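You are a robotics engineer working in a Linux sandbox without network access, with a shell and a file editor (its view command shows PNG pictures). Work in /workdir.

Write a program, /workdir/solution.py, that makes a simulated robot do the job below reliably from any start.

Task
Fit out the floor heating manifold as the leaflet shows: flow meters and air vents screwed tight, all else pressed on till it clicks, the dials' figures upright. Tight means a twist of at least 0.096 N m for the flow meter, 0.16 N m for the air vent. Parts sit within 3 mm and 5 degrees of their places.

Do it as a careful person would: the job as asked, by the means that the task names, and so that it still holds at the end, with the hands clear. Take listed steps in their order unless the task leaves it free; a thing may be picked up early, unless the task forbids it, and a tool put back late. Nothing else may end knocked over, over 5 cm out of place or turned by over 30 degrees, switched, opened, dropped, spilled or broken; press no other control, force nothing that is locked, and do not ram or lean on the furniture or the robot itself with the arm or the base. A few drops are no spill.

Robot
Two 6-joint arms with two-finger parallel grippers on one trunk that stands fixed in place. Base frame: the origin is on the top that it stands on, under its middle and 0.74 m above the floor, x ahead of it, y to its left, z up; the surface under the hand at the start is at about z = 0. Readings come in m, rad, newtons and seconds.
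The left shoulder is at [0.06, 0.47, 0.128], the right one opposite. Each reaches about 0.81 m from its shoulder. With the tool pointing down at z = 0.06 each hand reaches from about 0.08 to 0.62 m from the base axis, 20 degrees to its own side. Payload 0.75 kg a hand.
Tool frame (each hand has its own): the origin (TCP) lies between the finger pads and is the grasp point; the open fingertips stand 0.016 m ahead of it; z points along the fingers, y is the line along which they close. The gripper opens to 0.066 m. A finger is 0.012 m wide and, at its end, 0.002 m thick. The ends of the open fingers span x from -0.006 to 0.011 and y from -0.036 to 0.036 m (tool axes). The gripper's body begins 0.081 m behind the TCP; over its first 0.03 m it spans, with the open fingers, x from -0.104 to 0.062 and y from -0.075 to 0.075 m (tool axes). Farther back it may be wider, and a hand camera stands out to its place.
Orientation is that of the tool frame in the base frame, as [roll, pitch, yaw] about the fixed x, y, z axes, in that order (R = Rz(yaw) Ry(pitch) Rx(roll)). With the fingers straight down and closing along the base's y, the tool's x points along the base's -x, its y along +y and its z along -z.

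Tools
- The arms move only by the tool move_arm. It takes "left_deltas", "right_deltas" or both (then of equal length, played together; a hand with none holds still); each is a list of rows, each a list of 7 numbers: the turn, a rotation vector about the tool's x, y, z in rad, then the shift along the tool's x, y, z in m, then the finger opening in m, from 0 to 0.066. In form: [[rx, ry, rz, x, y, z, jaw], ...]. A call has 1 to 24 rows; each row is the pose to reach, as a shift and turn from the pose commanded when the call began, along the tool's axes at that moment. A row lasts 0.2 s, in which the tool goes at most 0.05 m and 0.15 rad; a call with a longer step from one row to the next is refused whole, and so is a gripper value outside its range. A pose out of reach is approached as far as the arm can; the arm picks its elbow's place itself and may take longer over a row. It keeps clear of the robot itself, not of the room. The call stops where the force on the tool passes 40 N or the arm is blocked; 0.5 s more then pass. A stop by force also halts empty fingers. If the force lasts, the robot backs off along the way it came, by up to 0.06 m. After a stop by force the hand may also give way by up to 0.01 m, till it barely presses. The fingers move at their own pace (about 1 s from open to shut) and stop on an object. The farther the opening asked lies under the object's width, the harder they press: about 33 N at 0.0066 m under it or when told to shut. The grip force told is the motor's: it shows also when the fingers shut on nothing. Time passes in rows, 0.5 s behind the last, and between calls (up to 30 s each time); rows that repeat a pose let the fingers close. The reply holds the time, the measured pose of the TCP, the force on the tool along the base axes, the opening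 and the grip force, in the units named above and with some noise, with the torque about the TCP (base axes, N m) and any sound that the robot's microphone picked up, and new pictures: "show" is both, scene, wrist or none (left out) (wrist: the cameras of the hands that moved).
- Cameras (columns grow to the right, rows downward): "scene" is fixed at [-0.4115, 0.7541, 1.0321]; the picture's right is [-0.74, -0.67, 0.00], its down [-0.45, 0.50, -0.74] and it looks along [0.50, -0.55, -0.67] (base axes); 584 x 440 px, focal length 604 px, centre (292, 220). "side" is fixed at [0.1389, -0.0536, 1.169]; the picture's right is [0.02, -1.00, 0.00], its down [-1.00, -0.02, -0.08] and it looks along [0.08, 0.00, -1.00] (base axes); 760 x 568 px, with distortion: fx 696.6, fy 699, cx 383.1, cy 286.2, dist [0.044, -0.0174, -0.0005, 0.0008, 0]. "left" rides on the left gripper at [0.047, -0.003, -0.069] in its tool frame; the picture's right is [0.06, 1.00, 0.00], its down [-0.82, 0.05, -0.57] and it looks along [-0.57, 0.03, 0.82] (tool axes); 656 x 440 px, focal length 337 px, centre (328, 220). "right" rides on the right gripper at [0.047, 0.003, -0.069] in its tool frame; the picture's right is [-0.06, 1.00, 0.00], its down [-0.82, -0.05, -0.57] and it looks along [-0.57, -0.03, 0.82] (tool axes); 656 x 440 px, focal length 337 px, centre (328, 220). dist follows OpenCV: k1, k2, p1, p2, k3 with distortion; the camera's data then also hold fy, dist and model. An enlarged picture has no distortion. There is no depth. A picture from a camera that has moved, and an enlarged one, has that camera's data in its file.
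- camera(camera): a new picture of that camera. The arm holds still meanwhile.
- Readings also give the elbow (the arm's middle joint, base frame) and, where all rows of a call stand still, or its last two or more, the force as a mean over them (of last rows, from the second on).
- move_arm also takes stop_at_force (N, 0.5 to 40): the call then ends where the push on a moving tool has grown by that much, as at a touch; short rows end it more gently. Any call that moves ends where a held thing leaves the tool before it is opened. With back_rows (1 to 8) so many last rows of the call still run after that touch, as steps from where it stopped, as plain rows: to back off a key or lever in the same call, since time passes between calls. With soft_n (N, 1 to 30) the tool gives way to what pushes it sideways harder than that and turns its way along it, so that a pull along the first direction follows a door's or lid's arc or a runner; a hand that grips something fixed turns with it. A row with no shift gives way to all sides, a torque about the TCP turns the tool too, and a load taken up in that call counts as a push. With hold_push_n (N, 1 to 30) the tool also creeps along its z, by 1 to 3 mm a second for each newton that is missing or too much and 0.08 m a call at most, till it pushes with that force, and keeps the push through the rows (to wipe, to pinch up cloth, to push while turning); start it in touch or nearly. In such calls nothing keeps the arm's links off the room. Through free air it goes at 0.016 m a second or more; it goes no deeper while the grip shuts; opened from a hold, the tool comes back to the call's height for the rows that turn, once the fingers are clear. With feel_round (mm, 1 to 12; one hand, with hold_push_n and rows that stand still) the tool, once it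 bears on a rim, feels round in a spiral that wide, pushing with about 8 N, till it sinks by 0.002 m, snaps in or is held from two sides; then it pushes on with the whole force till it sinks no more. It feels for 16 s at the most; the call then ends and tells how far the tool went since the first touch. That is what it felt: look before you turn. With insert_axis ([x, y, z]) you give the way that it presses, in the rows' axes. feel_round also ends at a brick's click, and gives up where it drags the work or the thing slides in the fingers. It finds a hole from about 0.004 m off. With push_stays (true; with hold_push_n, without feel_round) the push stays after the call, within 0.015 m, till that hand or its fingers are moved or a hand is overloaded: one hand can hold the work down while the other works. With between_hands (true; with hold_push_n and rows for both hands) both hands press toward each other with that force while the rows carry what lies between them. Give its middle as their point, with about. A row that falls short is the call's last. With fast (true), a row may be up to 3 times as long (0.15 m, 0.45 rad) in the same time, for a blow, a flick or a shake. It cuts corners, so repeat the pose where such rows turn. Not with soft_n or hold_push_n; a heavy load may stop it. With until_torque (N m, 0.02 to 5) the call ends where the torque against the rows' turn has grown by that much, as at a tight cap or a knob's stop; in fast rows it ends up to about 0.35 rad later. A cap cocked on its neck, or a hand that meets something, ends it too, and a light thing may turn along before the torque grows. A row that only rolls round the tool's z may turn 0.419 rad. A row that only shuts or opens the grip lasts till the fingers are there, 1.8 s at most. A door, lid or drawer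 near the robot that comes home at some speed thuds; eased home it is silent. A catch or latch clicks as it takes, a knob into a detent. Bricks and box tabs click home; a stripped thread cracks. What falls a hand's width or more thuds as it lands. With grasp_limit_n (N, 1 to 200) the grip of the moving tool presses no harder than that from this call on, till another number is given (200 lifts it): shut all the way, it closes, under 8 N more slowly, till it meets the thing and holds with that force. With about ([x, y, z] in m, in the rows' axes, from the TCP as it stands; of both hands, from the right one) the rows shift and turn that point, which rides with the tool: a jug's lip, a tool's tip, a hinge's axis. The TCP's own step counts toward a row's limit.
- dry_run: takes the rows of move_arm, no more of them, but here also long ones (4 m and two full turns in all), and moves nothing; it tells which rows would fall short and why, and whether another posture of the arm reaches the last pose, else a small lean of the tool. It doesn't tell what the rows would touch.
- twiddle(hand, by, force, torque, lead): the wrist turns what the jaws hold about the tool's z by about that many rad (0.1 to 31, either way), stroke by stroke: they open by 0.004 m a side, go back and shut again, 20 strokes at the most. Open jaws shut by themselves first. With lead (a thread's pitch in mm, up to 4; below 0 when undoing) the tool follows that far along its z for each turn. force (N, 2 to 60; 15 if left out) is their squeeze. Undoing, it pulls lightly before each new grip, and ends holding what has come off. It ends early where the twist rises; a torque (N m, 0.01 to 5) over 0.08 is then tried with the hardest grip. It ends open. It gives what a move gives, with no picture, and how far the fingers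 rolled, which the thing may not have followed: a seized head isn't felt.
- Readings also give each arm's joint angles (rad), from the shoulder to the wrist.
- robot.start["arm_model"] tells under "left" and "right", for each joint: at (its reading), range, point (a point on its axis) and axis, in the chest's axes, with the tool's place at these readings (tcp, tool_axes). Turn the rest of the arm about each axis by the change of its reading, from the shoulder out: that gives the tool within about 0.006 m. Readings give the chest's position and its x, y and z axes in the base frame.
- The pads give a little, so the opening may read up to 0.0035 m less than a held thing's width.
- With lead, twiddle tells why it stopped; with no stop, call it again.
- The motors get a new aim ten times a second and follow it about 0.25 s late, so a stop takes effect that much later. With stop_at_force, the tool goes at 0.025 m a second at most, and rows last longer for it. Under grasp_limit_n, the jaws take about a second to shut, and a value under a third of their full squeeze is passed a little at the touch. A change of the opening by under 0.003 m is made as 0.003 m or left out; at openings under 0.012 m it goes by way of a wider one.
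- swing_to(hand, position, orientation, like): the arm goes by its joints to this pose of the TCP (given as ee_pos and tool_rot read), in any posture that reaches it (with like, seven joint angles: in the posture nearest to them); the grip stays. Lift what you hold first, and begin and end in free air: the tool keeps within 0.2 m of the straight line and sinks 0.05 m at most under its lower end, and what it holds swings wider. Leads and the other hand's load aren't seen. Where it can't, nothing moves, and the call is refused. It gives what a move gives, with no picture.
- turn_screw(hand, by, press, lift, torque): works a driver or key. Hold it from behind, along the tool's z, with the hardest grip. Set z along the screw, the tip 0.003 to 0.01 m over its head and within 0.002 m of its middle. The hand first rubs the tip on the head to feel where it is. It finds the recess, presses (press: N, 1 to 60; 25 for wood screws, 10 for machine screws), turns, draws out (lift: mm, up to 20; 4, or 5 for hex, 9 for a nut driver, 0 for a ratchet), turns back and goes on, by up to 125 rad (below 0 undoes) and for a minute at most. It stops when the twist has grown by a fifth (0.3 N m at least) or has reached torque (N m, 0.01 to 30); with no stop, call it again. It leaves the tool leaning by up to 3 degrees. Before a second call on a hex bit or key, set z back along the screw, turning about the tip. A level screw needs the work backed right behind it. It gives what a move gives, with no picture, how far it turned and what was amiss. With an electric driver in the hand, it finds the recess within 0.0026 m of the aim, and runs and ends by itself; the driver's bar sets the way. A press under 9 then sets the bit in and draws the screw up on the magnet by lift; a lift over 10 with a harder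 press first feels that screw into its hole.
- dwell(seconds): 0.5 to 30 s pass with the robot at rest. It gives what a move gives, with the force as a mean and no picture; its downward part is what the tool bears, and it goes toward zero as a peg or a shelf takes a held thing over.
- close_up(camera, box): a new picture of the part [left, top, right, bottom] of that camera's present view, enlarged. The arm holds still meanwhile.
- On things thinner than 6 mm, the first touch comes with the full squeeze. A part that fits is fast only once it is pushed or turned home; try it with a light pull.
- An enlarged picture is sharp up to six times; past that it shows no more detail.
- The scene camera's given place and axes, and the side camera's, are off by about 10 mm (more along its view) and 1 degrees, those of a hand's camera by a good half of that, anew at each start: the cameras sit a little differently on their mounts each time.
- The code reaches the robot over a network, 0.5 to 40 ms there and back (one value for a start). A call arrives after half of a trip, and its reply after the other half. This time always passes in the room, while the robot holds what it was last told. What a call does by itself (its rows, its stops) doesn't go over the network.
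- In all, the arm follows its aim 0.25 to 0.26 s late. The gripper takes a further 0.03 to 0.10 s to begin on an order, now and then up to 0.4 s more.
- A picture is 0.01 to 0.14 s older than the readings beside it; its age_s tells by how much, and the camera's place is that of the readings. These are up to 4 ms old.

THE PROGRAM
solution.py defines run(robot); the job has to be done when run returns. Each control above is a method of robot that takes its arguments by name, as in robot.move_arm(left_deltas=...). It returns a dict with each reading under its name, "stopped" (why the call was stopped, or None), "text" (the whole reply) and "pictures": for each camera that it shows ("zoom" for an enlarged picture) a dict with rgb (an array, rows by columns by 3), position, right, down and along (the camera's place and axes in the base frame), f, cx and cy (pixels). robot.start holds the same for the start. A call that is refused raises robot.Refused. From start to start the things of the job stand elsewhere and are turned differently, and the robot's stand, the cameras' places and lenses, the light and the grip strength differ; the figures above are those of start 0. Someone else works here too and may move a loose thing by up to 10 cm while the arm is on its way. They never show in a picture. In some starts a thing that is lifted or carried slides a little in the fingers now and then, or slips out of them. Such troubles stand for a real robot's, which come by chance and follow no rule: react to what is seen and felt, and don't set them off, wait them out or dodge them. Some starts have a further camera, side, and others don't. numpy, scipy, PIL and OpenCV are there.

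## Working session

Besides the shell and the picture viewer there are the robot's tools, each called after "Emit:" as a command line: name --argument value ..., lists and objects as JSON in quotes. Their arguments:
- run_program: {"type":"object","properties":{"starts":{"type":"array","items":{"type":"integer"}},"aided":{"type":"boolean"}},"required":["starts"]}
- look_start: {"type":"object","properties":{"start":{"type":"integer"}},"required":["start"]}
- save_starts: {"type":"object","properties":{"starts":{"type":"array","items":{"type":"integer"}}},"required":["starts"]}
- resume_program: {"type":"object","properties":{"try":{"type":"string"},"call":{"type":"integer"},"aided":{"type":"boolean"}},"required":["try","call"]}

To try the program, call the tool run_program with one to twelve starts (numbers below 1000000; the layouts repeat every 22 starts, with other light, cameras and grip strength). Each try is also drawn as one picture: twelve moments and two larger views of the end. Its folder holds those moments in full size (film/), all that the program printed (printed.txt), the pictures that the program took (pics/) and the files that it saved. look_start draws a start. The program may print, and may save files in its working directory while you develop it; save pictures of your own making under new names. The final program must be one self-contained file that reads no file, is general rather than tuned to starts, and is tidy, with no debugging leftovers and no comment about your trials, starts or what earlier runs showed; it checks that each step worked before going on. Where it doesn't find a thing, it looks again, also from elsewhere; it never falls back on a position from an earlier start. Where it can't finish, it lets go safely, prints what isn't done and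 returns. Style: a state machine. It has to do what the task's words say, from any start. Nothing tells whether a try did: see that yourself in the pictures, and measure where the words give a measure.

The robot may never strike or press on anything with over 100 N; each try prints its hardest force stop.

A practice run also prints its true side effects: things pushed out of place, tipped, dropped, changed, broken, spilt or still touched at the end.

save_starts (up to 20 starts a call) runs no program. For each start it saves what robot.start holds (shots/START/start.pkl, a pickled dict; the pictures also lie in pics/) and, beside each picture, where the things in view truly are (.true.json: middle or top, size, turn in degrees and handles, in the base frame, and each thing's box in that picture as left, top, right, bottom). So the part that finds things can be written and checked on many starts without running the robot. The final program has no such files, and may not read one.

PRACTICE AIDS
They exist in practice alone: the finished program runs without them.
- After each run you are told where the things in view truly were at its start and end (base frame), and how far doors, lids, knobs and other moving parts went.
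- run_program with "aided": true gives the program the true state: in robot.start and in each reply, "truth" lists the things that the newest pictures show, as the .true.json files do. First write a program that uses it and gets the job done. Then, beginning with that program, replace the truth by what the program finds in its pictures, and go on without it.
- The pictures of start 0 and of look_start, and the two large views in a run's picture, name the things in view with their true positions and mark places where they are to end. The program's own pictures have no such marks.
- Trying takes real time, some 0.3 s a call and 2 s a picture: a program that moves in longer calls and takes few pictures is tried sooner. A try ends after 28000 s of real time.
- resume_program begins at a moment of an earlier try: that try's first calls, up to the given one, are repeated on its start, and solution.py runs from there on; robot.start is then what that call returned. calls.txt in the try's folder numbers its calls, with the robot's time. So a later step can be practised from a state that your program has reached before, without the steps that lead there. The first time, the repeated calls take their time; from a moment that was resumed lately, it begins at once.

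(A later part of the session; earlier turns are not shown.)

View /workdir/v/a.png

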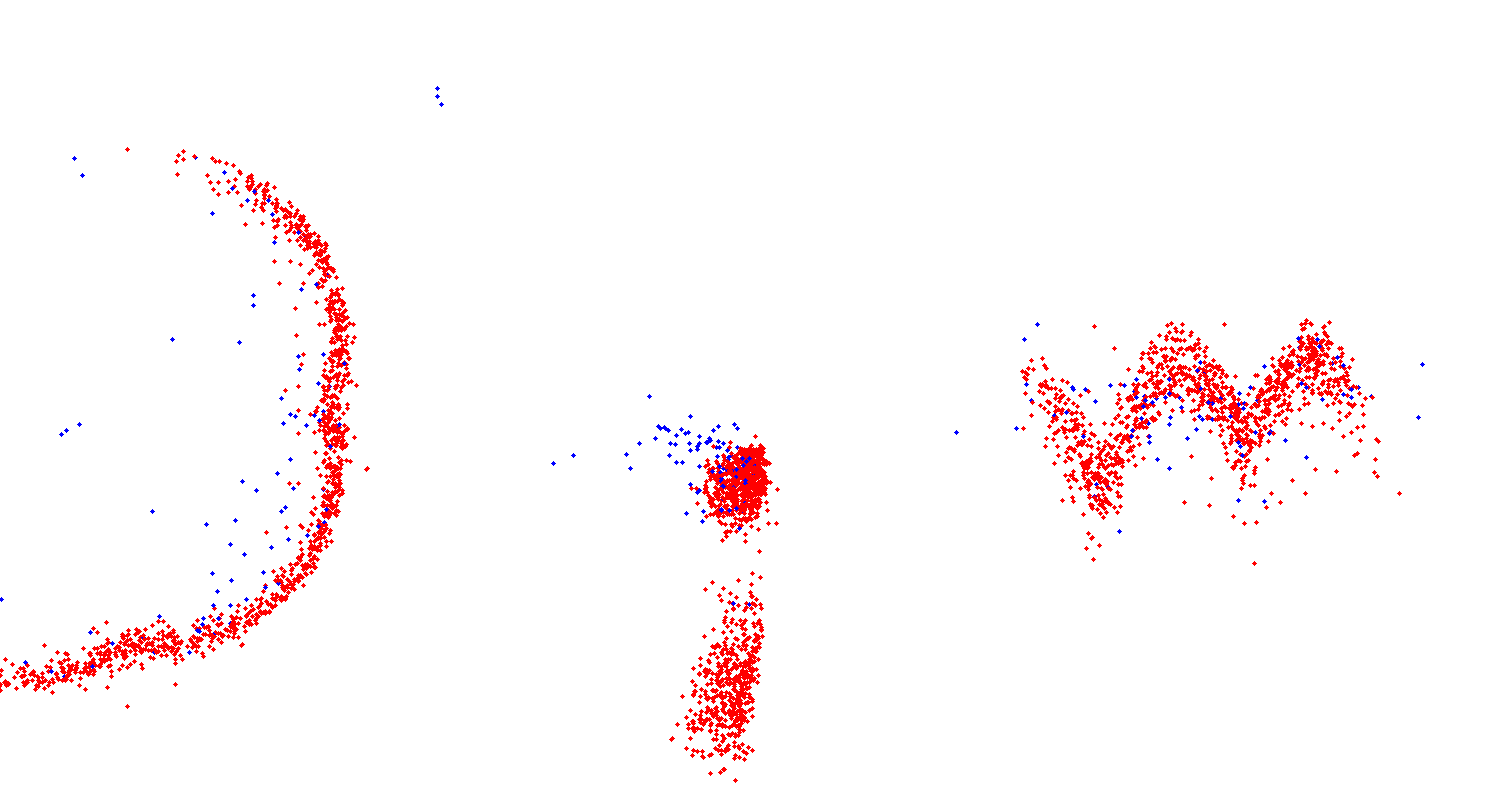

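```bash
cd /workdir && wc -l src/* && cat src/a_base.py src/b_shapes.py src/c_bench.py src/c_parts.py
```

```text
   102 src/a_base.py
   227 src/b_shapes.py
    93 src/c_bench.py
   102 src/c_parts.py
   168 src/d_view.py
   227 src/d_xfind.py
   176 src/e_hand.py
   189 src/f_plan.py
   156 src/g_arm.py
   243 src/h_room.py
   144 src/i_choose.py
   367 src/j_job.py
  2194 total
import dataclasses
import enum
import functools
import itertools
import math
from dataclasses import dataclass

import cv2
import numpy as np
from scipy.spatial.transform import Rotation

cv2.setNumThreads(1)

MM = 0.001
DEG, TURN = np.pi / 180, 2 * np.pi
X, Y, Z = np.eye(3)


# ---------------------------------------------------------------- geometry

def norm(v):
    return np.linalg.norm(v, axis=-1)


def unit(v):
    return v / np.maximum(norm(v), 1e-12)[..., None]


def turn(vector):
    return cv2.Rodrigues(np.asarray(vector, float))[0]


def about_y(angle):
    c, s = math.cos(angle), math.sin(angle)
    return np.array([[c, 0, s], [0, 1, 0], [-s, 0, c]])


def about_z(angle):
    c, s = math.cos(angle), math.sin(angle)
    return np.array([[c, -s, 0], [s, c, 0], [0, 0, 1]])


def turn_vector(matrix):
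    return Rotation.from_matrix(matrix).as_rotvec()


def angle_between(a, b):
    return np.arccos(np.clip(unit(a) @ unit(b), -1, 1))


def turn_onto(a, b):
    """The shortest turn that takes direction a to direction b."""
    axis = np.cross(a, b)
    if norm(axis) < 1e-9:
        axis = np.cross(a, X if abs(a[0]) < 0.9 else Y)
    return turn(unit(axis) * angle_between(a, b))


def heading(angle):
    return np.array([np.cos(angle), np.sin(angle), 0.0])


def wrap(angle):
    return (angle + np.pi) % (2 * np.pi) - np.pi


class Pose:
    """A rigid transform. pose @ pose chains two, pose(points) maps points."""

    def __init__(self, p=(0, 0, 0), R=None):
        self.p = np.array(p, float)
        self.R = np.eye(3) if R is None else R

    def __matmul__(self, other):
        return Pose(self(other.p), self.R @ other.R)

    def __call__(self, points):
        return np.asarray(points) @ self.R.T + self.p

    @property
    def inv(self):
        return Pose(-self.p @ self.R, self.R.T)

    @property
    def axis(self):
        return self.R[:, 2]

    def shifted(self, shift):
        return Pose(self.p + shift, self.R)

    def turned(self, vector, pivot):
        R = turn(vector)
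        return Pose(pivot + R @ (self.p - pivot), R @ self.R)

    def twisted(self, twist, pivot):
        return self.turned(twist[:3], pivot).shifted(twist[3:])

    def twist_to(self, other):
        return np.r_[turn_vector(other.R @ self.R.T), other.p - self.p]

    def toward(self, other, share):
        return self.twisted(self.twist_to(other) * share, self.p)


# ---------------------------------------------------------------- shapes and their edges

# For each material, a mix of red, green and blue that rises where the material ends.
# An edge between two materials is read in the mix of the one listed first.
MIXES = {
    "dark": (1.0, 0.0, -0.6),
    "red": (-0.2, 1.0, 0.0),
    "blue": (1.0, 0.0, -0.3),
    "brass": (-0.22, 0.0, 1.0),
    "white": (0.5, 0.0, -1.0),
    "wood": (-0.8, 0.0, 0.8),
    "bright": (-0.5, -0.5, 0.0),
}
MATERIALS = list(MIXES)
MIX = np.array(list(MIXES.values()), np.float32)
DOT_SPACING = 3 * MM


@dataclass
class Edges:
    """Points on edges, each with its direction, the way out of its material and that material."""
    point: np.ndarray
    along: np.ndarray
    out: np.ndarray
    material: np.ndarray

    def __len__(self):
        return len(self.point)

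    def __getitem__(self, keep):
        return Edges(self.point[keep], self.along[keep], self.out[keep], self.material[keep])

    def placed(self, pose):
        return Edges(pose(self.point), self.along @ pose.R.T, self.out @ pose.R.T, self.material)

    @staticmethod
    def of(point, along, out, material):
        point, along, out = np.broadcast_arrays(point, along, out)
        return Edges(point, along, out, np.full(len(point), MATERIALS.index(material)))

    @staticmethod
    def join(pieces):
        if not pieces:
            return Edges.of(np.zeros((0, 3)), X, Y, "dark")
        return Edges(*(np.concatenate([getattr(piece, name) for piece in pieces])
                       for name in ("point", "along", "out", "material")))


class Lathe:
    """A turned shape round the z axis.

    The profile runs up the outside and down the inside. Each of its rows is
    radius and height in mm, and the material from there to the next row. A fourth
    entry names the mix in which to read an outline at that row, if not its material's.
    """

    def __init__(self, *profile, step=1.5 * MM):
        self.r, self.z = np.array([row[:2] for row in profile], float).T * MM
        self.skin = [row[2] for row in profile[:-1]]
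        self.outline = [row[3] if len(row) > 3 else None for row in profile]
        self.run = unit(np.c_[np.diff(self.r), np.diff(self.z)])
        self.normal = np.c_[self.run[:, 1], -self.run[:, 0]]
        self.radius, self.bottom, self.top = self.r.max(), self.z.min(), self.z.max()
        self.middle, self.step = (self.bottom + self.top) / 2 * Z, step
        self.closed = profile[0][:2] == profile[-1][:2]
        self.hull = np.array([r * heading(k * np.pi / 6) + z * Z for k in range(12) for r, z in zip(self.r, self.z)])

    def dots(self):
        """Points spread evenly over the surface, their normals and their materials."""
        lengths = np.hypot(np.diff(self.r), np.diff(self.z))
        dots = []
        for band, length in enumerate(lengths):
            count = int(np.pi * (self.r[band] + self.r[band + 1]) * length / DOT_SPACING ** 2)
            for k in range(count):
                radial, run = heading(2.4 * k), (0.1 + 0.8 * (k + 0.5) / count) * length * self.run[band]
                dots.append(((self.r[band] + run[0]) * radial + (self.z[band] + run[1]) * Z,
                             self.normal[band, 0] * radial + self.normal[band, 1] * Z, MATERIALS.index(self.skin[band])))
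        return [np.array(column) for column in zip(*dots)]

    def seen_dots(self, pose, eye, every=1):
        """The dots that an eye sees, their materials and how squarely each of them faces it."""
        (points, normals, materials), eye = (column[::every] for column in self.dots), pose.inv(eye)
        facing = (unit(eye - points) * normals).sum(1)
        keep = facing > 0.25
        keep[keep] = ~self.covers(points[keep], eye)
        return pose(points[keep]), materials[keep], facing[keep]

    def covers(self, points, eye):
        """Whether the shape lies between each point and the eye."""
        ray = unit(eye - points)[:, None, :]
        start = points[:, None, :]
        r0, z0, dr, dz = self.r[:-1], self.z[:-1], np.diff(self.r), np.diff(self.z) + 1e-6
        slope = dr / dz
        level, rise = r0 + slope * (start[..., 2] - z0), slope * ray[..., 2]
        a = (ray[..., :2] ** 2).sum(-1) - rise ** 2 + 1e-12
        b = (ray[..., :2] * start[..., :2]).sum(-1) - level * rise
        square = b * b - a * ((start[..., :2] ** 2).sum(-1) - level ** 2)
        root = np.sqrt(np.maximum(square, 0))
        hit = np.zeros(a.shape, bool)
        for reach in ((root - b) / a, (-root - b) / a):
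            share = (start[..., 2] + reach * ray[..., 2] - z0) / dz
            hit |= (square > 0) & (reach > 0.6 * MM) & (share >= 0) & (share <= 1)
        return hit.any(1)

    def rim(self, before, after, eye, step):
        """The edge between two bands of the profile, where it is an outline or a change of material."""
        r, z = self.r[after], self.z[after]
        angles = np.linspace(0, 2 * np.pi, max(10, int(2 * np.pi * r / step)), endpoint=False)
        radial = np.c_[np.cos(angles), np.sin(angles), 0 * angles]
        point, along = r * radial + z * Z, np.cross(Z, radial)
        bands = (before, after)
        normals = [self.normal[k, 0] * radial + self.normal[k, 1] * Z for k in bands]
        facing = [((eye - point) * n).sum(1) > 0 for n in normals]
        skins = [self.skin[k] for k in bands]
        found = []
        if self.normal[before] @ self.run[after] < 0:
            for k in (0, 1):
                if skins[k]:
                    outline = Edges.of(point, along, normals[0] + normals[1], self.outline[after] or skins[k])
                    found.append(outline[facing[k] & ~facing[1 - k]])
        if skins[0] != skins[1]:
            k = min((0, 1), key=lambda i: MATERIALS.index(skins[i]) if skins[i] else len(MATERIALS))
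            out = (self.run[bands[k], 0] * radial + self.run[bands[k], 1] * Z) * (1 - 2 * k)
            found.append(Edges.of(point, along, out, skins[k])[facing[0] & facing[1]])
        return found

    def flanks(self, band, eye, step):
        """The two lines along which the eye's rays graze a band of the profile."""
        nr, nz = self.normal[band]
        length = np.hypot(np.diff(self.r)[band], np.diff(self.z)[band])
        if nr < 0.05 or length < 1.5 * MM or not self.skin[band]:
            return []
        cosine = (nr * self.r[band] + nz * (self.z[band] - eye[2])) / (nr * norm(eye[:2]) + 1e-9)
        if abs(cosine) >= 1:
            return []
        count = int(np.ceil(length / step))
        distance = ((np.arange(count) + 0.5) / count * length)[:, None]
        found = []
        for side in (-1, 1):
            radial = heading(np.arctan2(eye[1], eye[0]) + side * np.arccos(cosine))
            along = self.run[band, 0] * radial + self.run[band, 1] * Z
            start = self.r[band] * radial + self.z[band] * Z
            found.append(Edges.of(start + distance * along, along, nr * radial + nz * Z, self.skin[band]))
        return found

    def edges(self, pose, eye, step=None):
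        """The edges that an eye sees of the shape at this pose."""
        eye, step = pose.inv(eye), step or self.step
        found = []
        for band in range(len(self.skin)):
            if band or self.closed:
                found += self.rim(band - 1, band, eye, step)
            found += self.flanks(band, eye, step)
        found = Edges.join(found)
        lifted = found.point + 0.1 * MM * unit(found.out)
        return found[~self.covers(lifted, eye)].placed(pose)


def box(x0, x1, y0, y1, z0, z1):
    """A solid from sizes in mm: the pose of its middle, its half sizes, and whether it is round."""
    low, high = np.array([x0, y0, z0]) * MM, np.array([x1, y1, z1]) * MM
    return Pose((low + high) / 2), (high - low) / 2, False


def post(x, y, radius, z0, z1):
    return *box(x - radius, x + radius, y - radius, y + radius, z0, z1)[:2], True


def placed(solids, pose):
    return [(pose @ middle, half, is_round) for middle, half, is_round in solids]


class Solids:
    """Boxes and cylinders, to test lines of sight and clearances against."""

    def __init__(self, solids):
        self.middle = np.array([solid[0].p for solid in solids])[:, None]
        self.axes = np.array([solid[0].R for solid in solids])
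        self.half = np.array([solid[1] for solid in solids])[:, None]
        self.round = np.array([solid[2] for solid in solids])[:, None]

    def hulls(self):
        """For each solid, points whose convex hull it is."""
        corners = np.array([(x, y, z) for x in (-1, 1) for y in (-1, 1) for z in (-1, 1)])
        rims = np.array([heading(k * np.pi / 6) + z * Z for k in range(12) for z in (-1, 1)])
        return [(rims if is_round else corners) * half @ axes.T + middle
                for middle, axes, half, is_round in zip(self.middle, self.axes, self.half, self.round)]

    def covers(self, points, eye):
        """Whether a solid lies between each point and the eye."""
        ray = unit(eye - points)
        start, ray = (points + 1.5 * MM * ray - self.middle) @ self.axes, ray @ self.axes + 1e-9
        near, far = (-self.half - start) / ray, (self.half - start) / ray
        enter, leave = np.minimum(near, far).max(2), np.maximum(near, far).min(2)
        a, b = (ray[..., :2] ** 2).sum(2), (ray[..., :2] * start[..., :2]).sum(2)
        square = b * b - a * ((start[..., :2] ** 2).sum(2) - (self.half[..., 0] - 0.4 * MM) ** 2)
        root = np.sqrt(np.maximum(square, 0))
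        enter = np.where(self.round, np.maximum(enter, (-root - b) / a), enter)
        leave = np.where(self.round, np.minimum(leave, (root - b) / a), leave)
        return ((leave > np.maximum(enter, 0)) & (enter < norm(eye - points))).any(0)

    def gaps(self, points, chosen=slice(None)):
        x, y, z = np.abs((points - self.middle[chosen]) @ self.axes[chosen]).transpose(2, 0, 1)
        half, is_round = self.half[chosen], self.round[chosen]
        x, y = np.where(is_round, np.sqrt(x * x + y * y), x), np.where(is_round, 0, y)
        x, y, z = x - half[..., 0], y - half[..., 1], z - half[..., 2]
        outside = np.sqrt(np.maximum(x, 0) ** 2 + np.maximum(y, 0) ** 2 + np.maximum(z, 0) ** 2)
        return outside + np.minimum(np.maximum(np.maximum(x, y), z), 0)

    def clearance(self, points, radii, enough):
        """The least gap between these balls and the solids, or enough if it is more than that."""
        middle = points.mean(0)
        near = self.gaps(middle[None])[:, 0] < (norm(points - middle) + radii).max() + enough
        return (self.gaps(points, near) - radii).min(initial=enough)


def rectangle_edges(centre, u, v, material, step):
    """The border of the rectangle with this centre and these half sides."""
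    pieces = []
    for along, out in ((u, v), (u, -v), (v, u), (v, -u)):
        count = max(2, int(2 * norm(along) / step))
        share = (np.arange(count)[:, None] + 0.5) / count * 2 - 1
        pieces.append(Edges.of(centre + out + share * along, unit(along), unit(out), material))
    return Edges.join(pieces)


# ---------------------------------------------------------------- the manifold and its block
# In mm from the middle of the manifold's board at table height, x ahead and y to the left.

BOARD_TOP, BOARD_HALF = 17.4, (95, 195)
BLOCK_TOP, BLOCK_X, BLOCK_Y = 22.4, (-105, 155), (237.6, 354)
BLOCK_HOLES = [(-80 + 70 * i, y, radius) for y, radii in ((260, (8.5,) * 4), (332, (7.5, 7.5, 4.5, 4.5)))
               for i, radius in enumerate(radii)]
CIRCUITS_Y, POCKET_Y, VENT_Y = (75, 25, -25, -75), 138, -135
FLOW_X, RETURN_X = 50, -50
BARS = ((FLOW_X, 85.4, "red"), (RETURN_X, 70.4, "blue"))  # x, height of the middle, colour
PORT_TOP, VALVE_SHOULDER, VALVE_TOP = 112.4, 98, 108.4
POCKET_RISE, VENT_RISE = 35.8, 27  # over the middle of their bar


def socket(radius, bottom, top, bore, footed=False):
    foot = [(radius + 1, bottom, None)] * footed
    return Lathe(*foot, (radius, bottom, "brass"), (radius, top - 1, "brass"), (radius - 1, top, "brass"),
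                 (bore + 1, top, "brass", "bright"), (bore, top - 1, "dark", "bright"), (bore, top - 9, None),
                 step=2.5 * MM)


def bench_shapes():
    port = socket(17, 101.6, PORT_TOP, 8.3, footed=True)
    valve = Lathe((20, 86.1, None), (18.7, 86.1, "brass"), (18.7, VALVE_SHOULDER, "brass"),
                  (14.8, VALVE_SHOULDER, "brass"), (14.8, VALVE_TOP - 1.2, "brass"), (13.6, VALVE_TOP, "brass"),
                  (0, VALVE_TOP, None), step=2.5 * MM)
    shapes = [(shape, Pose([x * MM, y * MM, 0]))
              for y in CIRCUITS_Y for shape, x in ((port, FLOW_X), (valve, RETURN_X))]
    for x, level, colour in BARS:
        cap = Lathe((15.2, 171, colour), (15.2, 181.3, colour), (0, 181.3, None), step=2.5 * MM)
        shapes += [(socket(8.6, level + 18, level + POCKET_RISE, 4.4), Pose([x * MM, POCKET_Y * MM, 0])),
                   (socket(13.2, level + 17, level + VENT_RISE, 7.3), Pose([x * MM, VENT_Y * MM, 0])),
                   (cap, Pose([x * MM, 0, level * MM], turn(-X * np.pi / 2)))]
    for x, y, radius in BLOCK_HOLES:
        hole = Lathe((radius + 1, BLOCK_TOP, "wood"), (radius, BLOCK_TOP, "dark", "bright"),
                     (radius, BLOCK_TOP - 5, None), step=2.5 * MM)
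        shapes.append((hole, Pose([x * MM, y * MM, 0])))
    return shapes


def bench_solids():
    boxes = [(-BOARD_HALF[0], BOARD_HALF[0], -BOARD_HALF[1], BOARD_HALF[1], -20, BOARD_TOP),
             (*BLOCK_X, *BLOCK_Y, -20, BLOCK_TOP),
             *((-84, 84, y - 10, y + 10, 0, BOARD_TOP + 2) for y in (-100, 100))]
    posts = [post for y in CIRCUITS_Y for post in ((FLOW_X, y, 17, 101, PORT_TOP - 1),
                                                   (RETURN_X, y, 18.7, 86, VALVE_SHOULDER),
                                                   (RETURN_X, y, 14.8, VALVE_SHOULDER, VALVE_TOP - 1))]
    for x, level, _ in BARS:
        boxes += [(x - 15.5, x + 15.5, -112, 112, level - 16, level + 15.5),
                  (x - 17, x + 17, 112, 169, level - 18, level + 17),
                  (x - 12, x + 12, 169, 180.5, level - 12, level + 12),
                  (x - 16, x + 16, -161, -112, level - 17, level + 16),
                  (x - 11, x + 11, -86, 86, level - 40, level - 16)]
        boxes += [(x - 12, x + 12, y - 8, y + 8, 0, level - 16) for y in (-100, 100)]
        posts += [(x, POCKET_Y, 8.6, level, level + POCKET_RISE - 1), (x, VENT_Y, 13.2, level, level + VENT_RISE - 1)]
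    return [box(*sizes) for sizes in boxes] + [post(*sizes) for sizes in posts]


BENCH_SHAPES, BENCH_SOLIDS = bench_shapes(), bench_solids()
BENCH = Solids(BENCH_SOLIDS)
BENCH_CAPS = [place(shape.hull) for shape, place in BENCH_SHAPES if shape.skin[0] in ("red", "blue")]


def bench_edges(eye):
    """The edges of manifold, board and block that face an eye."""
    pieces = [shape.edges(place, eye) for shape, place in BENCH_SHAPES]
    pieces.append(rectangle_edges(BOARD_TOP * MM * Z, BOARD_HALF[0] * MM * X, BOARD_HALF[1] * MM * Y, "bright", 8 * MM))
    block = rectangle_edges(np.array([np.mean(BLOCK_X), np.mean(BLOCK_Y), BLOCK_TOP]) * MM,
                            np.ptp(BLOCK_X) / 2 * MM * X, np.ptp(BLOCK_Y) / 2 * MM * Y, "wood", 8 * MM)
    pieces.append(block[((eye - block.point) * block.out).sum(1) < 0])
    for x, level, colour in BARS:
        if eye[0] < (x - 36) * MM:
            label = np.array([x - 16.3, 0, level]) * MM
            pieces.append(rectangle_edges(label, 25 * MM * Y, 6.2 * MM * Z, colour, 3 * MM))
    return Edges.join(pieces)


# The leaflet is an A3 sheet that leans back. Its frame has its origin under the middle of its lower edge.
LEAFLET_HALF = np.array([210, 148.5]) * MM
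LEAFLET_SHEET = Pose(R=turn(30 * DEG * Y)) @ Pose(LEAFLET_HALF[1] * Z)
LEAFLET_SOLIDS = placed([box(-4, 10, -215, 215, -152, 153)], LEAFLET_SHEET) + [box(30, 150, -215, 215, 0, 50)]
LEAFLET_BORDER = rectangle_edges(np.zeros(3), LEAFLET_HALF[0] * Y, LEAFLET_HALF[1] * Z, "bright", 16 * MM).placed(LEAFLET_SHEET)

# In the robot's frame: the wall, the mast and the feet of the arms.
ROOM_SOLIDS = [box(755, 900, -1500, 1500, 0, 1000), post(0, 0, 50, 0, 70),
               *placed([post(0, 0, 32, 0, 900)], Pose(0.06 * Z, turn(-30 * DEG * Y))),
               *(solid for y in (-470, 470) for solid in (post(60, y, 105, 0, 22), post(60, y, 62, 0, 180),
                                                          box(-160, 0, y - 60, y + 60, 0, 110)))]
# The robot does not let a hand into these zones round its own body.
KEEP_OUT = [*placed([post(0, 0, 66, 0, 900)], Pose(0.06 * Z, turn(-30 * DEG * Y))),
            *(post(60, y, *sizes) for y in (-470, 470) for sizes in ((147, 0, 64), (122, 0, 102)))]


# ---------------------------------------------------------------- the loose parts

@dataclass(eq=False)
class Kind:
    name: str
    shape: Lathe
    rests: tuple        # the tilts of its axis at which it can lie on a top, in degrees
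    count: int
    body: tuple         # cylinders that hold it: radius, bottom and top in mm
    width: float        # where it is gripped
    grips: list         # poses of the tool in the part's frame, the best first
    two_way: bool = False  # whether it is the same upside down

    def at_rest(self, middle, tilt, bearing):
        """The part lying on the table at this tilt (degrees), with its middle over this point."""
        part = Part(self, Pose(R=about_z(bearing) @ about_y(tilt * DEG)))
        return Part(self, part.pose.shifted(np.r_[(middle - part.middle)[:2], -part.lowest]))


@dataclass(eq=False)
class Part:
    kind: Kind
    pose: Pose
    doubt: float = 0.0  # how far off the pose may be
    merit: float = 1.0  # how well it fitted the picture
    read: bool = False  # for a dial: whether the pose's x is known to be the top of its figures

    @property
    def middle(self):
        return self.pose(self.kind.shape.middle)

    @property
    def tilt(self):
        return angle_between(self.pose.axis, Z)

    @property
    def lowest(self):
        shape = self.kind.shape
        return self.pose.p[2] + (shape.z * np.cos(self.tilt) - shape.r * np.sin(self.tilt)).min()

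    @property
    def propped(self):
        return np.abs(np.array(self.kind.rests) * DEG - self.tilt).min() > 0.5 * DEG

    @property
    def likelihood(self):
        """Parts seldom lie otherwise than in their first way, or elsewhere than on the table."""
        return 0.85 ** (int(abs(self.tilt - self.kind.rests[0] * DEG) > DEG) + int(self.lowest > 5 * MM))

    @property
    def solids(self):
        return placed([post(0, 0, *sizes) for sizes in self.kind.body], self.pose)


DOWN = np.diag([-1.0, 1.0, -1.0])


def grips(*rows):
    """Each row gives a height on the part's axis (mm), the tool's lean to either side about its
    closing line (degrees), and how far beyond the TCP that point lies between the fingers (mm)."""
    return [Pose(height * MM * Z, DOWN @ about_y(side * lean * DEG)) @ Pose([-2 * MM, 0, -depth * MM])
            for height, lean, depth in rows for side in ((-1, 1) if lean % 180 else (1,))]


def dial(colour):
    shape = Lathe((0, 0, "brass"), (4, 0, "brass"), (4, 16, colour), (20, 16, colour), (20, 30, colour),
                  (17.5, 30, "white"), (0, 30, None))
    return Kind(f"{colour} dial", shape, (0, 45, 90, 180), 1, ((4, 0, 16), (20, 16, 30)), 40 * MM,
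                grips((23, 0, 5), (23, 15, 5), (23, 30, 5), (23, 45, 5), (23, 65, 5), (24, 135, 15), (24, 180, 12)))


METER = Kind("flow meter",
             Lathe((0, 0, "brass"), (7.1, 0, "brass", "wood"), (7.8, 1, "brass"), (7.8, 10, "dark"), (11.8, 10, "dark"),
                   (11.8, 22, "dark"), (8, 26, "white"), (8, 60, "white"), (6.5, 62, "white"), (0, 62, None)),
             (95.5, 0), 4, ((8, 0, 9), (12, 9, 24), (8, 24, 62)), 16 * MM,
             grips((39, 60, 11), (39, 72, 10.5), (39, 50, 11.5), (39, 85, 9.5), (40, 40, 12), (39, 110, 10.5),
                   (42, 0, 5), (42, 25, 6)))
VENT = Kind("air vent",
            Lathe((0, 0, "brass"), (6.2, 0, "brass", "wood"), (6.9, 1, "brass"), (6.9, 10, "brass"), (11, 10, "brass"),
                  (15, 18, "brass"), (15, 38, "brass"), (15.5, 50, "brass"), (13, 53, "brass"), (4.5, 53, "dark"),
                  (4.5, 62, "dark"), (0, 62, None)),
            (89.5, 0), 2, ((7, 0, 9), (15.3, 11, 53), (4.5, 53, 62)), 30 * MM,
            grips((34, 60, 7), (34, 72, 7), (34, 50, 7), (34, 85, 7), (35, 40, 7), (34, 60, 11), (34, 75, 11),
                  (34, 110, 9), (35, 0, 5), (35, 25, 6)))
COLLAR = Kind("locking collar",
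              Lathe((12.7, 0, "red"), (16.2, 0, "red"), (16.2, 16, "red"), (12.7, 16, "red"), (12.7, 0, None)),
              (0, 90), 4, ((16.5, 0, 16),), 33 * MM,
              grips((2, 0, 16), (4, 15, 16), (5.8, 30, 16), (7, 42, 16), (8, 60, 10), (8, 90, 8)), two_way=True)
RING = Kind("adapter ring",
            Lathe((15.4, 0, "dark"), (17.9, 0, "dark"), (17.9, 12, "dark"), (15.4, 12, "dark"), (15.4, 0, None)),
            (0, 90), 4, ((18, 0, 12),), 36 * MM,
            grips((1.5, 0, 16), (3.5, 15, 16), (5.3, 30, 16), (6, 50, 11), (6, 90, 8)), two_way=True)
ACTUATOR = Kind("valve actuator",
                Lathe((0, 9, "white"), (18, 9, "white"), (18, 0, "white"), (22.1, 0, "white"), (22.1, 11, "dark"),
                      (22.1, 13, "white"), (22.1, 42, "white"), (17, 48, "white"), (10, 48, "blue"), (10, 50.5, "blue"),
                      (9, 51.5, "blue"), (0, 51.5, None)),
                (0, 90, 180), 4, ((22, 0, 46), (12, 46, 52)), 44 * MM,
                grips((30, 0, 6), (30, 15, 6), (30, 30, 6), (30, 45, 6), (28, 62, 4), (26, 135, 6)))
DIALS = RED_DIAL, BLUE_DIAL = dial("red"), dial("blue")
KINDS = (METER, VENT, COLLAR, RING, ACTUATOR, RED_DIAL, BLUE_DIAL)
```

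```bash
cd /workdir && cat src/e_hand.py src/f_plan.py
```

```text
# ---------------------------------------------------------------- arm and hand

HANDS = ("left", "right")
SIDE = {"left": 1, "right": -1}
UPPER_ARM, FOREARM, HAND_LENGTH = np.array([0.05955, 0, 0.3]), 0.3, 0.1998
JOINT_RANGE = np.array([[-3.05, 3.05], [-1.81, 1.22], [0.04, 3.10], [-3.05, 3.05], [0.2, 2.19], [-3.05, 3.05]]).T
JAW_OPEN = 66 * MM


def shoulder(hand):
    return np.array([0.06, 0.47 * SIDE[hand], 0.128])


def links(hand, q):
    """Upper arm, forearm and tool at these six joint angles, as poses of shoulder, elbow and TCP."""
    upper = Pose(shoulder(hand), about_z(q[0]) @ about_y(q[1]))
    fore = upper @ Pose(UPPER_ARM, about_y(q[2]))
    wrist = fore @ Pose(FOREARM * Z, about_z(q[3]) @ about_y(q[4]) @ about_z(q[5]))
    return upper, fore, wrist.shifted(HAND_LENGTH * wrist.axis)


def forward(hand, q):
    return links(hand, q)[2]


def inverse(hand, pose):
    """The joint angles for a pose of the TCP, elbow up, or None where the arm is too short."""
    x, y, z = pose.p - HAND_LENGTH * pose.axis - shoulder(hand)
    upper, offset = math.hypot(*UPPER_ARM), math.atan2(UPPER_ARM[0], UPPER_ARM[2])
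    cosine = (x * x + y * y + z * z - upper ** 2 - FOREARM ** 2) / (2 * upper * FOREARM)
    if abs(cosine) > 1:
        return None
    bend, waist = math.acos(cosine), math.atan2(y, x)
    lean = math.atan2(math.hypot(x, y), z) - math.atan2(FOREARM * math.sin(bend), upper + FOREARM * cosine)
    M = (about_z(waist) @ about_y(lean + bend)).T @ pose.R
    return np.array([waist, lean - offset, bend + offset, math.atan2(M[1, 2], M[0, 2]),
                     math.acos(min(1, max(-1, M[2, 2]))), math.atan2(M[2, 1], -M[2, 0])])


def jacobian(function, values, step=1e-5):
    """How the pose that a function gives turns and shifts with each of its values."""
    here = function(values)
    columns = []
    for nudge in step * np.eye(len(values)):
        there = function(values + nudge)
        spin = there.R @ here.R.T
        columns.append(np.r_[spin[2, 1], spin[0, 2], spin[1, 0], there.p - here.p] / step)
    return np.array(columns).T


# Cross sections of a finger in mm, in tool axes: z, x from and to, y from and to beyond the half opening.
FINGER = np.array([[16, -0.5, 9.5, -0.6, 2], [0, -6, 13, 0.8, 7.5], [-30, -15.7, 18.9, 3.5, 20.3],
                   [-44, -22, 28, 5, 29], [-66, -26, 33, 5.5, 29]]) * MM


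def finger_hulls(jaw):
    """The corners of the fingers' outer and inner halves, in tool axes."""
    return [np.array([[x, side * (y + jaw / 2), z] for z, *rest in sections for x in rest[:2] for y in rest[2:]])
            for sections in (FINGER[:3], FINGER[2:]) for side in (-1, 1)]


def finger_edges(jaw):
    """The outlines of the fingers as the hand's own camera sees them, in tool axes."""
    pieces = []
    for side in (-1, 1):
        inner, outer, tip, back, front = (np.array([x * MM, side * (y * MM + jaw / 2), z * MM]) for x, y, z in (
            (-0.5, -0.6, 14.6), (9.5, -0.6, 14.6), (9.5, 0.1, 14.6), (-15.7, 3.5, -31.4), (18.9, 20.3, -31.4)))
        for start, end, inward, count in ((tip, front, -side * Y - X, 24), (inner, outer, side * Y - Z, 8),
                                          (inner, back, side * Y + X, 24)):
            share = (np.arange(count)[:, None] + 0.7) / (count + 0.4)
            pieces.append(Edges.of(start + share * (end - start), unit(end - start), inward, "bright"))
    return Edges.join(pieces)


def picture_pose(picture):
    axes = np.array([picture["right"], picture["down"], picture["along"]]).T
    return Pose(picture["position"], Rotation.from_matrix(axes).as_matrix())


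def read_pose(reply, hand):
    return Pose(reply[f"{hand}_ee_pos"], Rotation.from_euler("xyz", reply[f"{hand}_tool_rot"]).as_matrix())


def joint_signs(hand):
    return np.array([-SIDE[hand], 1, 1, -SIDE[hand], 1, -SIDE[hand]])


def read_joints(reply, hand):
    """The six joint readings, refined by the finer reading of the tool's pose."""
    q = np.delete(reply[f"{hand}_joint angles"], 2) * joint_signs(hand)
    weights = np.r_[1, 1, 1, 3, 3, 3]
    slopes = weights[:, None] * jacobian(lambda angles: forward(hand, angles), q)
    miss = weights * forward(hand, q).twist_to(read_pose(reply, hand))
    return q + np.linalg.solve(slopes.T @ slopes + 0.5 * np.eye(6), slopes.T @ miss)


class Calibration:
    """A Kalman filter on where the hands and their cameras truly are, in the manifold's frame.

    Its state is the manifold's place (x, y, z, turn) and, for each hand, the offsets of
    the joints, the error of the camera's mount and a small error that holds near one posture only.
    """
    NEARBY = np.r_[[0.12 * DEG] * 3, [0.5 * MM] * 3]
    FLOOR = np.diag(np.r_[[0.05 * DEG] * 3, [0.15 * MM] * 3] ** 2)

    def __init__(self, start):
        per_hand = np.r_[np.array([1.2, 1, 1.2, 3, 3, 3, 0.5, 0.5, 0.3]) * DEG, [5 * MM] * 3, self.NEARBY]
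        self.covariance = np.diag(np.r_[0.05, 0.08, 1 * MM, 2 * DEG, per_hand, per_hand] ** 2)
        self.state = np.r_[0.33, -0.05, np.zeros(38)]
        self.slot = {hand: [slice(4 + 18 * i + k, 10 + 18 * i + k) for k in (0, 6, 12)] for i, hand in enumerate(HANDS)}
        self.drawn = {hand: read_pose(start, hand).inv @ picture_pose(start["pictures"][hand]) for hand in HANDS}
        self.posture = {hand: np.zeros(6) for hand in HANDS}

    def bench(self, state=None):
        state = self.state if state is None else state
        return Pose(state[:3], about_z(state[3]))

    def offsets(self, hand):
        return self.state[self.slot[hand][0]]

    def nearness(self, hand, q):
        return math.exp(-((q - self.posture[hand]) ** 2).sum() / 0.5)

    def tool(self, hand, q, state=None):
        """Where the TCP is when the joints read q."""
        state = self.state if state is None else state
        offsets, _, nearby = (state[part] for part in self.slot[hand])
        pose = self.bench(state).inv @ forward(hand, q + offsets)
        return pose.twisted(nearby * self.nearness(hand, q), pose.p)

    def mount(self, hand, state=None):
        state = self.state if state is None else state
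        return self.drawn[hand].twisted(state[self.slot[hand][1]], self.drawn[hand].p)

    def camera(self, hand, q, state=None):
        return self.tool(hand, q, state) @ self.mount(hand, state)

    def joints(self, hand, pose):
        """What the joints read when the TCP is at this pose, or None where the arm is too short."""
        offsets, _, nearby = (self.state[part] for part in self.slot[hand])
        q = inverse(hand, self.bench() @ pose)
        if q is not None and (nearness := self.nearness(hand, q - offsets)) > 0.01:
            q = inverse(hand, self.bench() @ pose.twisted(-nearness * nearby, pose.p))
        return None if q is None else q - offsets

    def move_to(self, hand, q):
        part, kept = self.slot[hand][2], self.nearness(hand, q)
        self.state[part] *= kept
        self.covariance[part] *= kept
        self.covariance[:, part] *= kept
        self.covariance[part, part] += np.diag(self.NEARBY ** 2) * (1 - kept ** 2)
        self.posture[hand] = q

    def seeming(self, camera_at, pivot):
        """Where a fixed point would seem to be to the camera as now believed, given the true state."""
        believed = camera_at(self.state)
        return lambda state: believed @ camera_at(state).inv @ Pose(pivot)

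    def spread(self, camera_at, pivot):
        slopes = jacobian(self.seeming(camera_at, pivot), self.state)
        return np.linalg.cholesky(slopes @ self.covariance @ slopes.T + self.FLOOR)

    def absorb(self, camera_at, pivot, fit):
        """Takes in the fit of a model that is known to lie at the origin."""
        seeming, seen = self.seeming(camera_at, pivot), fit.pose @ Pose(pivot)
        information = np.linalg.solve(np.eye(6) + fit.information @ self.FLOOR, fit.information)
        state = self.state
        for _ in range(3):
            slopes = jacobian(seeming, state)
            cross = self.covariance @ slopes.T
            gain = cross @ np.linalg.solve(np.eye(6) + information @ slopes @ cross, information)
            state = self.state + gain @ (seeming(state).twist_to(seen) + slopes @ (state - self.state))
        covariance = self.covariance - gain @ cross.T
        self.state, self.covariance = state, (covariance + covariance.T) / 2


# ---------------------------------------------------------------- keeping clear

def skin(x0, x1, y0, y1, z0, z1, step=16):
    """Points about a step apart on the faces of a box, from sizes in mm."""
    axes = [np.linspace(a, b, 2 + int((b - a) / step)) for a, b in ((x0, x1), (y0, y1), (z0, z1))]
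    points = np.stack(np.meshgrid(*axes), -1).reshape(-1, 3)
    return points[((points == (x0, y0, z0)) | (points == (x1, y1, z1))).any(1)] * MM


def finger_probes():
    """Points on the finger at +y when the grip is shut, and the room that each of them needs."""
    sections = np.array([[-68, -20, 22, 6, 27], [-52, -26, 31, 5.5, 27], [-30, -17, 20, 3.5, 20.3],
                         [0, -8, 13, 0.5, 7.2], [15.5, -5, 10, 0, 2.3]])
    points = []
    for z in (15.5, 11, 6, 0, -7, -15, -24, -34, -44, -54, -66):
        x0, x1, y0, y1 = (np.interp(z, sections[:, 0], column) for column in sections[:, 1:].T)
        points += [(x, y, z) for x in np.linspace(x0, x1, 4) for y in (y0, y1)]
    points = np.array(points) * MM
    return points, np.clip(-points[:, 2] * 0.05, 0, 3 * MM)


FINGER_PROBES, FINGER_ROOM = finger_probes()
BODY_PROBES = np.concatenate([skin(-22, 25, -76, 76, -102, -75), skin(26, 63, -10, 10, -98, -71),
                              skin(-125, -62, -25, 25, -138, -92, 22), skin(-55, -30, -20, 20, -110, -86, 30)])


AMPLE, GOOD, BEARABLE = 6 * MM, 2 * MM, -4 * MM  # ratings of a pose
STAND_OFF, HOVER, PLAY = 45 * MM, 10 * MM, 8 * MM
SPINS = np.arange(36) * 10 * DEG


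def backed(tool, distance):
    return tool.shifted(-distance * tool.axis)


@dataclass
class Strokes:
    """The poses and postures, one of the spins apart, through which a hand turns a screwed part."""
    arm: "Arm"
    tools: tuple
    postures: tuple
    lean: float

    @property
    def angle(self):
        return max(0, len(self.tools) - 1) * SPINS[1]

    @property
    def value(self):
        return self.angle / (1 + 0.6 * abs(self.lean) * self.angle)

    @property
    def path(self):
        """The postures less the first. An upright hand only rolls."""
        path = np.array(self.postures) - self.postures[0]
        return path if self.lean else path * np.eye(6)[5]

    @property
    def spin(self):
        return 0.135 if self.lean else 0.35


class Space:
    """The room as it is for one arm at one moment: what that arm reaches and what it keeps clear of."""

    def __init__(self, arm, solids):
        self.arm, self.solids = arm, Solids(solids)

    def posture(self, tool, spare=0.0):
        """The joint readings for this pose of the tool, or None if the arm has not that much to spare there."""
        q = self.arm.joints(tool)
        margin = np.array([0, 0, 0.5, 0, 0, 0]) + spare
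        if q is None or (q < JOINT_RANGE[0] + margin).any() or (q > JOINT_RANGE[1] - spare).any():
            return None
        return q

    def nearest_posture(self, tool):
        """The same for this pose, drawn toward the shoulder as far as needed."""
        inward = unit((self.arm.calibration.bench().inv(shoulder(self.arm.hand)) - tool.p) * (1, 1, 0))
        postures = (self.posture(tool.shifted(step * 0.015 * inward), 0.05) for step in range(12))
        return next((q for q in postures if q is not None), None)

    def clearance(self, q, jaw, enough, load=None):
        """The room round arm, hand and the balls (points in tool axes, radii) that stand for a held part.

        Room over the table counts fourfold, as its height is known best.
        """
        _, fore, tool = (self.arm.calibration.bench().inv @ link for link in
                         links(self.arm.hand, q + self.arm.calibration.offsets(self.arm.hand)))
        finger = FINGER_PROBES + jaw / 2 * Y
        limbs = np.r_[fore(np.outer(np.linspace(0, FOREARM, 7), Z)), tool(np.outer((-0.135, -0.165), Z))]
        groups = [(tool(np.r_[finger, finger * (1, -1, 1)]), np.r_[FINGER_ROOM, FINGER_ROOM]),
                  (tool(BODY_PROBES), 4 * MM), (limbs, 48 * MM)]
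        if load is not None:
            groups.append((tool(load[0]), load[1]))
        least = enough
        for points, radii in groups:
            over_table = (points[:, 2] - radii).min()
            least = self.solids.clearance(points, radii, min(least, 4 * over_table))
            if least < -6 * MM:
                break
        return least

    def rate(self, tools, jaw, floor=-math.inf):
        """How good it is to pass through these poses: the least clearance, less a little for an awkward posture."""
        postures = [self.posture(tool, 0.09) for tool in tools]
        if any(q is None or np.abs(q - postures[0]).max() > 1.2 for q in postures):
            return -math.inf
        q = postures[0]
        awkward = MM * (0.5 * abs(q[3]) + 0.15 * abs(q[5]) + 4 * max(0, 0.95 - q[2]) + 4 * max(0, 0.6 - q[4])
                        + 8 * abs(tools[0].R[2, 1]))
        least = AMPLE
        for q in postures:
            if least - awkward > floor:
                least = self.clearance(q, jaw, least)
        return least - awkward

    def strokes(self, point, jaw):
        """The best clockwise stroke about the upright through a point: a long one, with little lean."""
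        best = Strokes(self.arm, [], [], 0)
        for lean in np.array([0, 12, -12, 22, -22, 32, -32, 42]) * DEG:
            grip = Pose(R=DOWN @ about_y(lean)) @ Pose(-6 * MM * Z)
            ring, run = [], []
            for spin in SPINS:
                tool = Pose(point, about_z(-spin)) @ grip
                q = self.posture(tool, 0.1)
                clear = q is not None and self.posture(backed(tool, STAND_OFF), 0.05) is not None
                ring.append((tool, q) if clear and self.clearance(q, jaw, 3 * MM) > 2 * MM else None)
            for stop in ring * 2:
                run = [] if not stop else run + [stop] if run and np.abs(stop[1] - run[-1][1]).max() < 0.6 else [stop]
                if len(run) > 3 and (strokes := Strokes(self.arm, *zip(*run), lean)).value > best.value:
                    best = strokes
            if best.angle > np.pi:
                break
        return best

    def vantage(self, centre, distance, worth):
        """The posture, among those that aim the camera at the centre, whose view is worth most, and that worth."""
        mount, best = self.arm.calibration.mount(self.arm.hand), (0, None)
        for yaw in np.arange(12) * np.pi / 6:
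            for tilt in np.array([17, 0, -18, 35]) * DEG:
                R = about_z(yaw) @ DOWN @ about_y(tilt)
                tool = Pose(centre - R @ mount(distance * unit(np.array([0, -0.3, 1]))), R)
                q = self.posture(tool, 0.1)
                if q is not None and tool.p[2] > 0.1:
                    effort = 1 + 0.06 * np.abs(q - self.arm.q).sum()
                    value = worth(tool @ mount) / effort
                    if value > best[0] and self.clearance(q, JAW_OPEN, 0.02) >= 0.02:
                        best = (value, q)
        return best

    def raised(self, q, height):
        tool = self.arm.calibration.tool(self.arm.hand, q)
        if tool.p[2] < height - 0.01:
            for inward in (0, 0.02, 0.05, 0.09):
                higher = self.posture(tool.shifted((height - tool.p[2]) * Z - inward * heading(q[0])))
                if higher is not None and np.abs(higher - q).max() < 1.2:
                    return [higher]
        return []

    def route(self, goal, jaw, load=None):
        """Postures through which the arm gets to the goal, or None if it finds no clear way."""
        start, room = self.arm.q, 20 * MM
        ends = [(forward(self.arm.hand, q).p, self.clearance(q, jaw, room, load)) for q in (start, goal)]
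        folded = [np.array([q[0], -0.3, 1.6, 0, 1.6, q[5]]) for q in (start, goal)]
        best, best_lack, lowest = None, 6 * MM, 0.12 if norm(ends[0][0] - ends[1][0]) > 0.05 else 0
        for height, middle in ((lowest, []), (0.2, []), (0.26, []), (0.32, []), (0.26, folded), (0, folded)):
            path = [*self.raised(start, height), *middle, *self.raised(goal, height), goal]
            lack = 0
            for q in dense([start, *path], 0.035):
                place = forward(self.arm.hand, q).p
                needed = min(room, *(there + 0.15 * norm(place - end) - 1 * MM for end, there in ends))
                lack = max(lack, needed - self.clearance(q, jaw, needed, load))
                if lack >= best_lack:
                    break
            if lack == 0:
                return path
            if lack < best_lack:
                best, best_lack = path, lack
        return best


def dense(path, step):
    """Postures along a path, no more than a step apart in any of the long joints, or thrice that in the wrist."""
    weights = np.array([1, 1, 1, 0.4, 0.4, 0.3])
    return np.concatenate([np.linspace(a, b, 2 + int((np.abs(b - a) * weights).max() / step))[1:]
                           for a, b in zip(path, path[1:])])
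```

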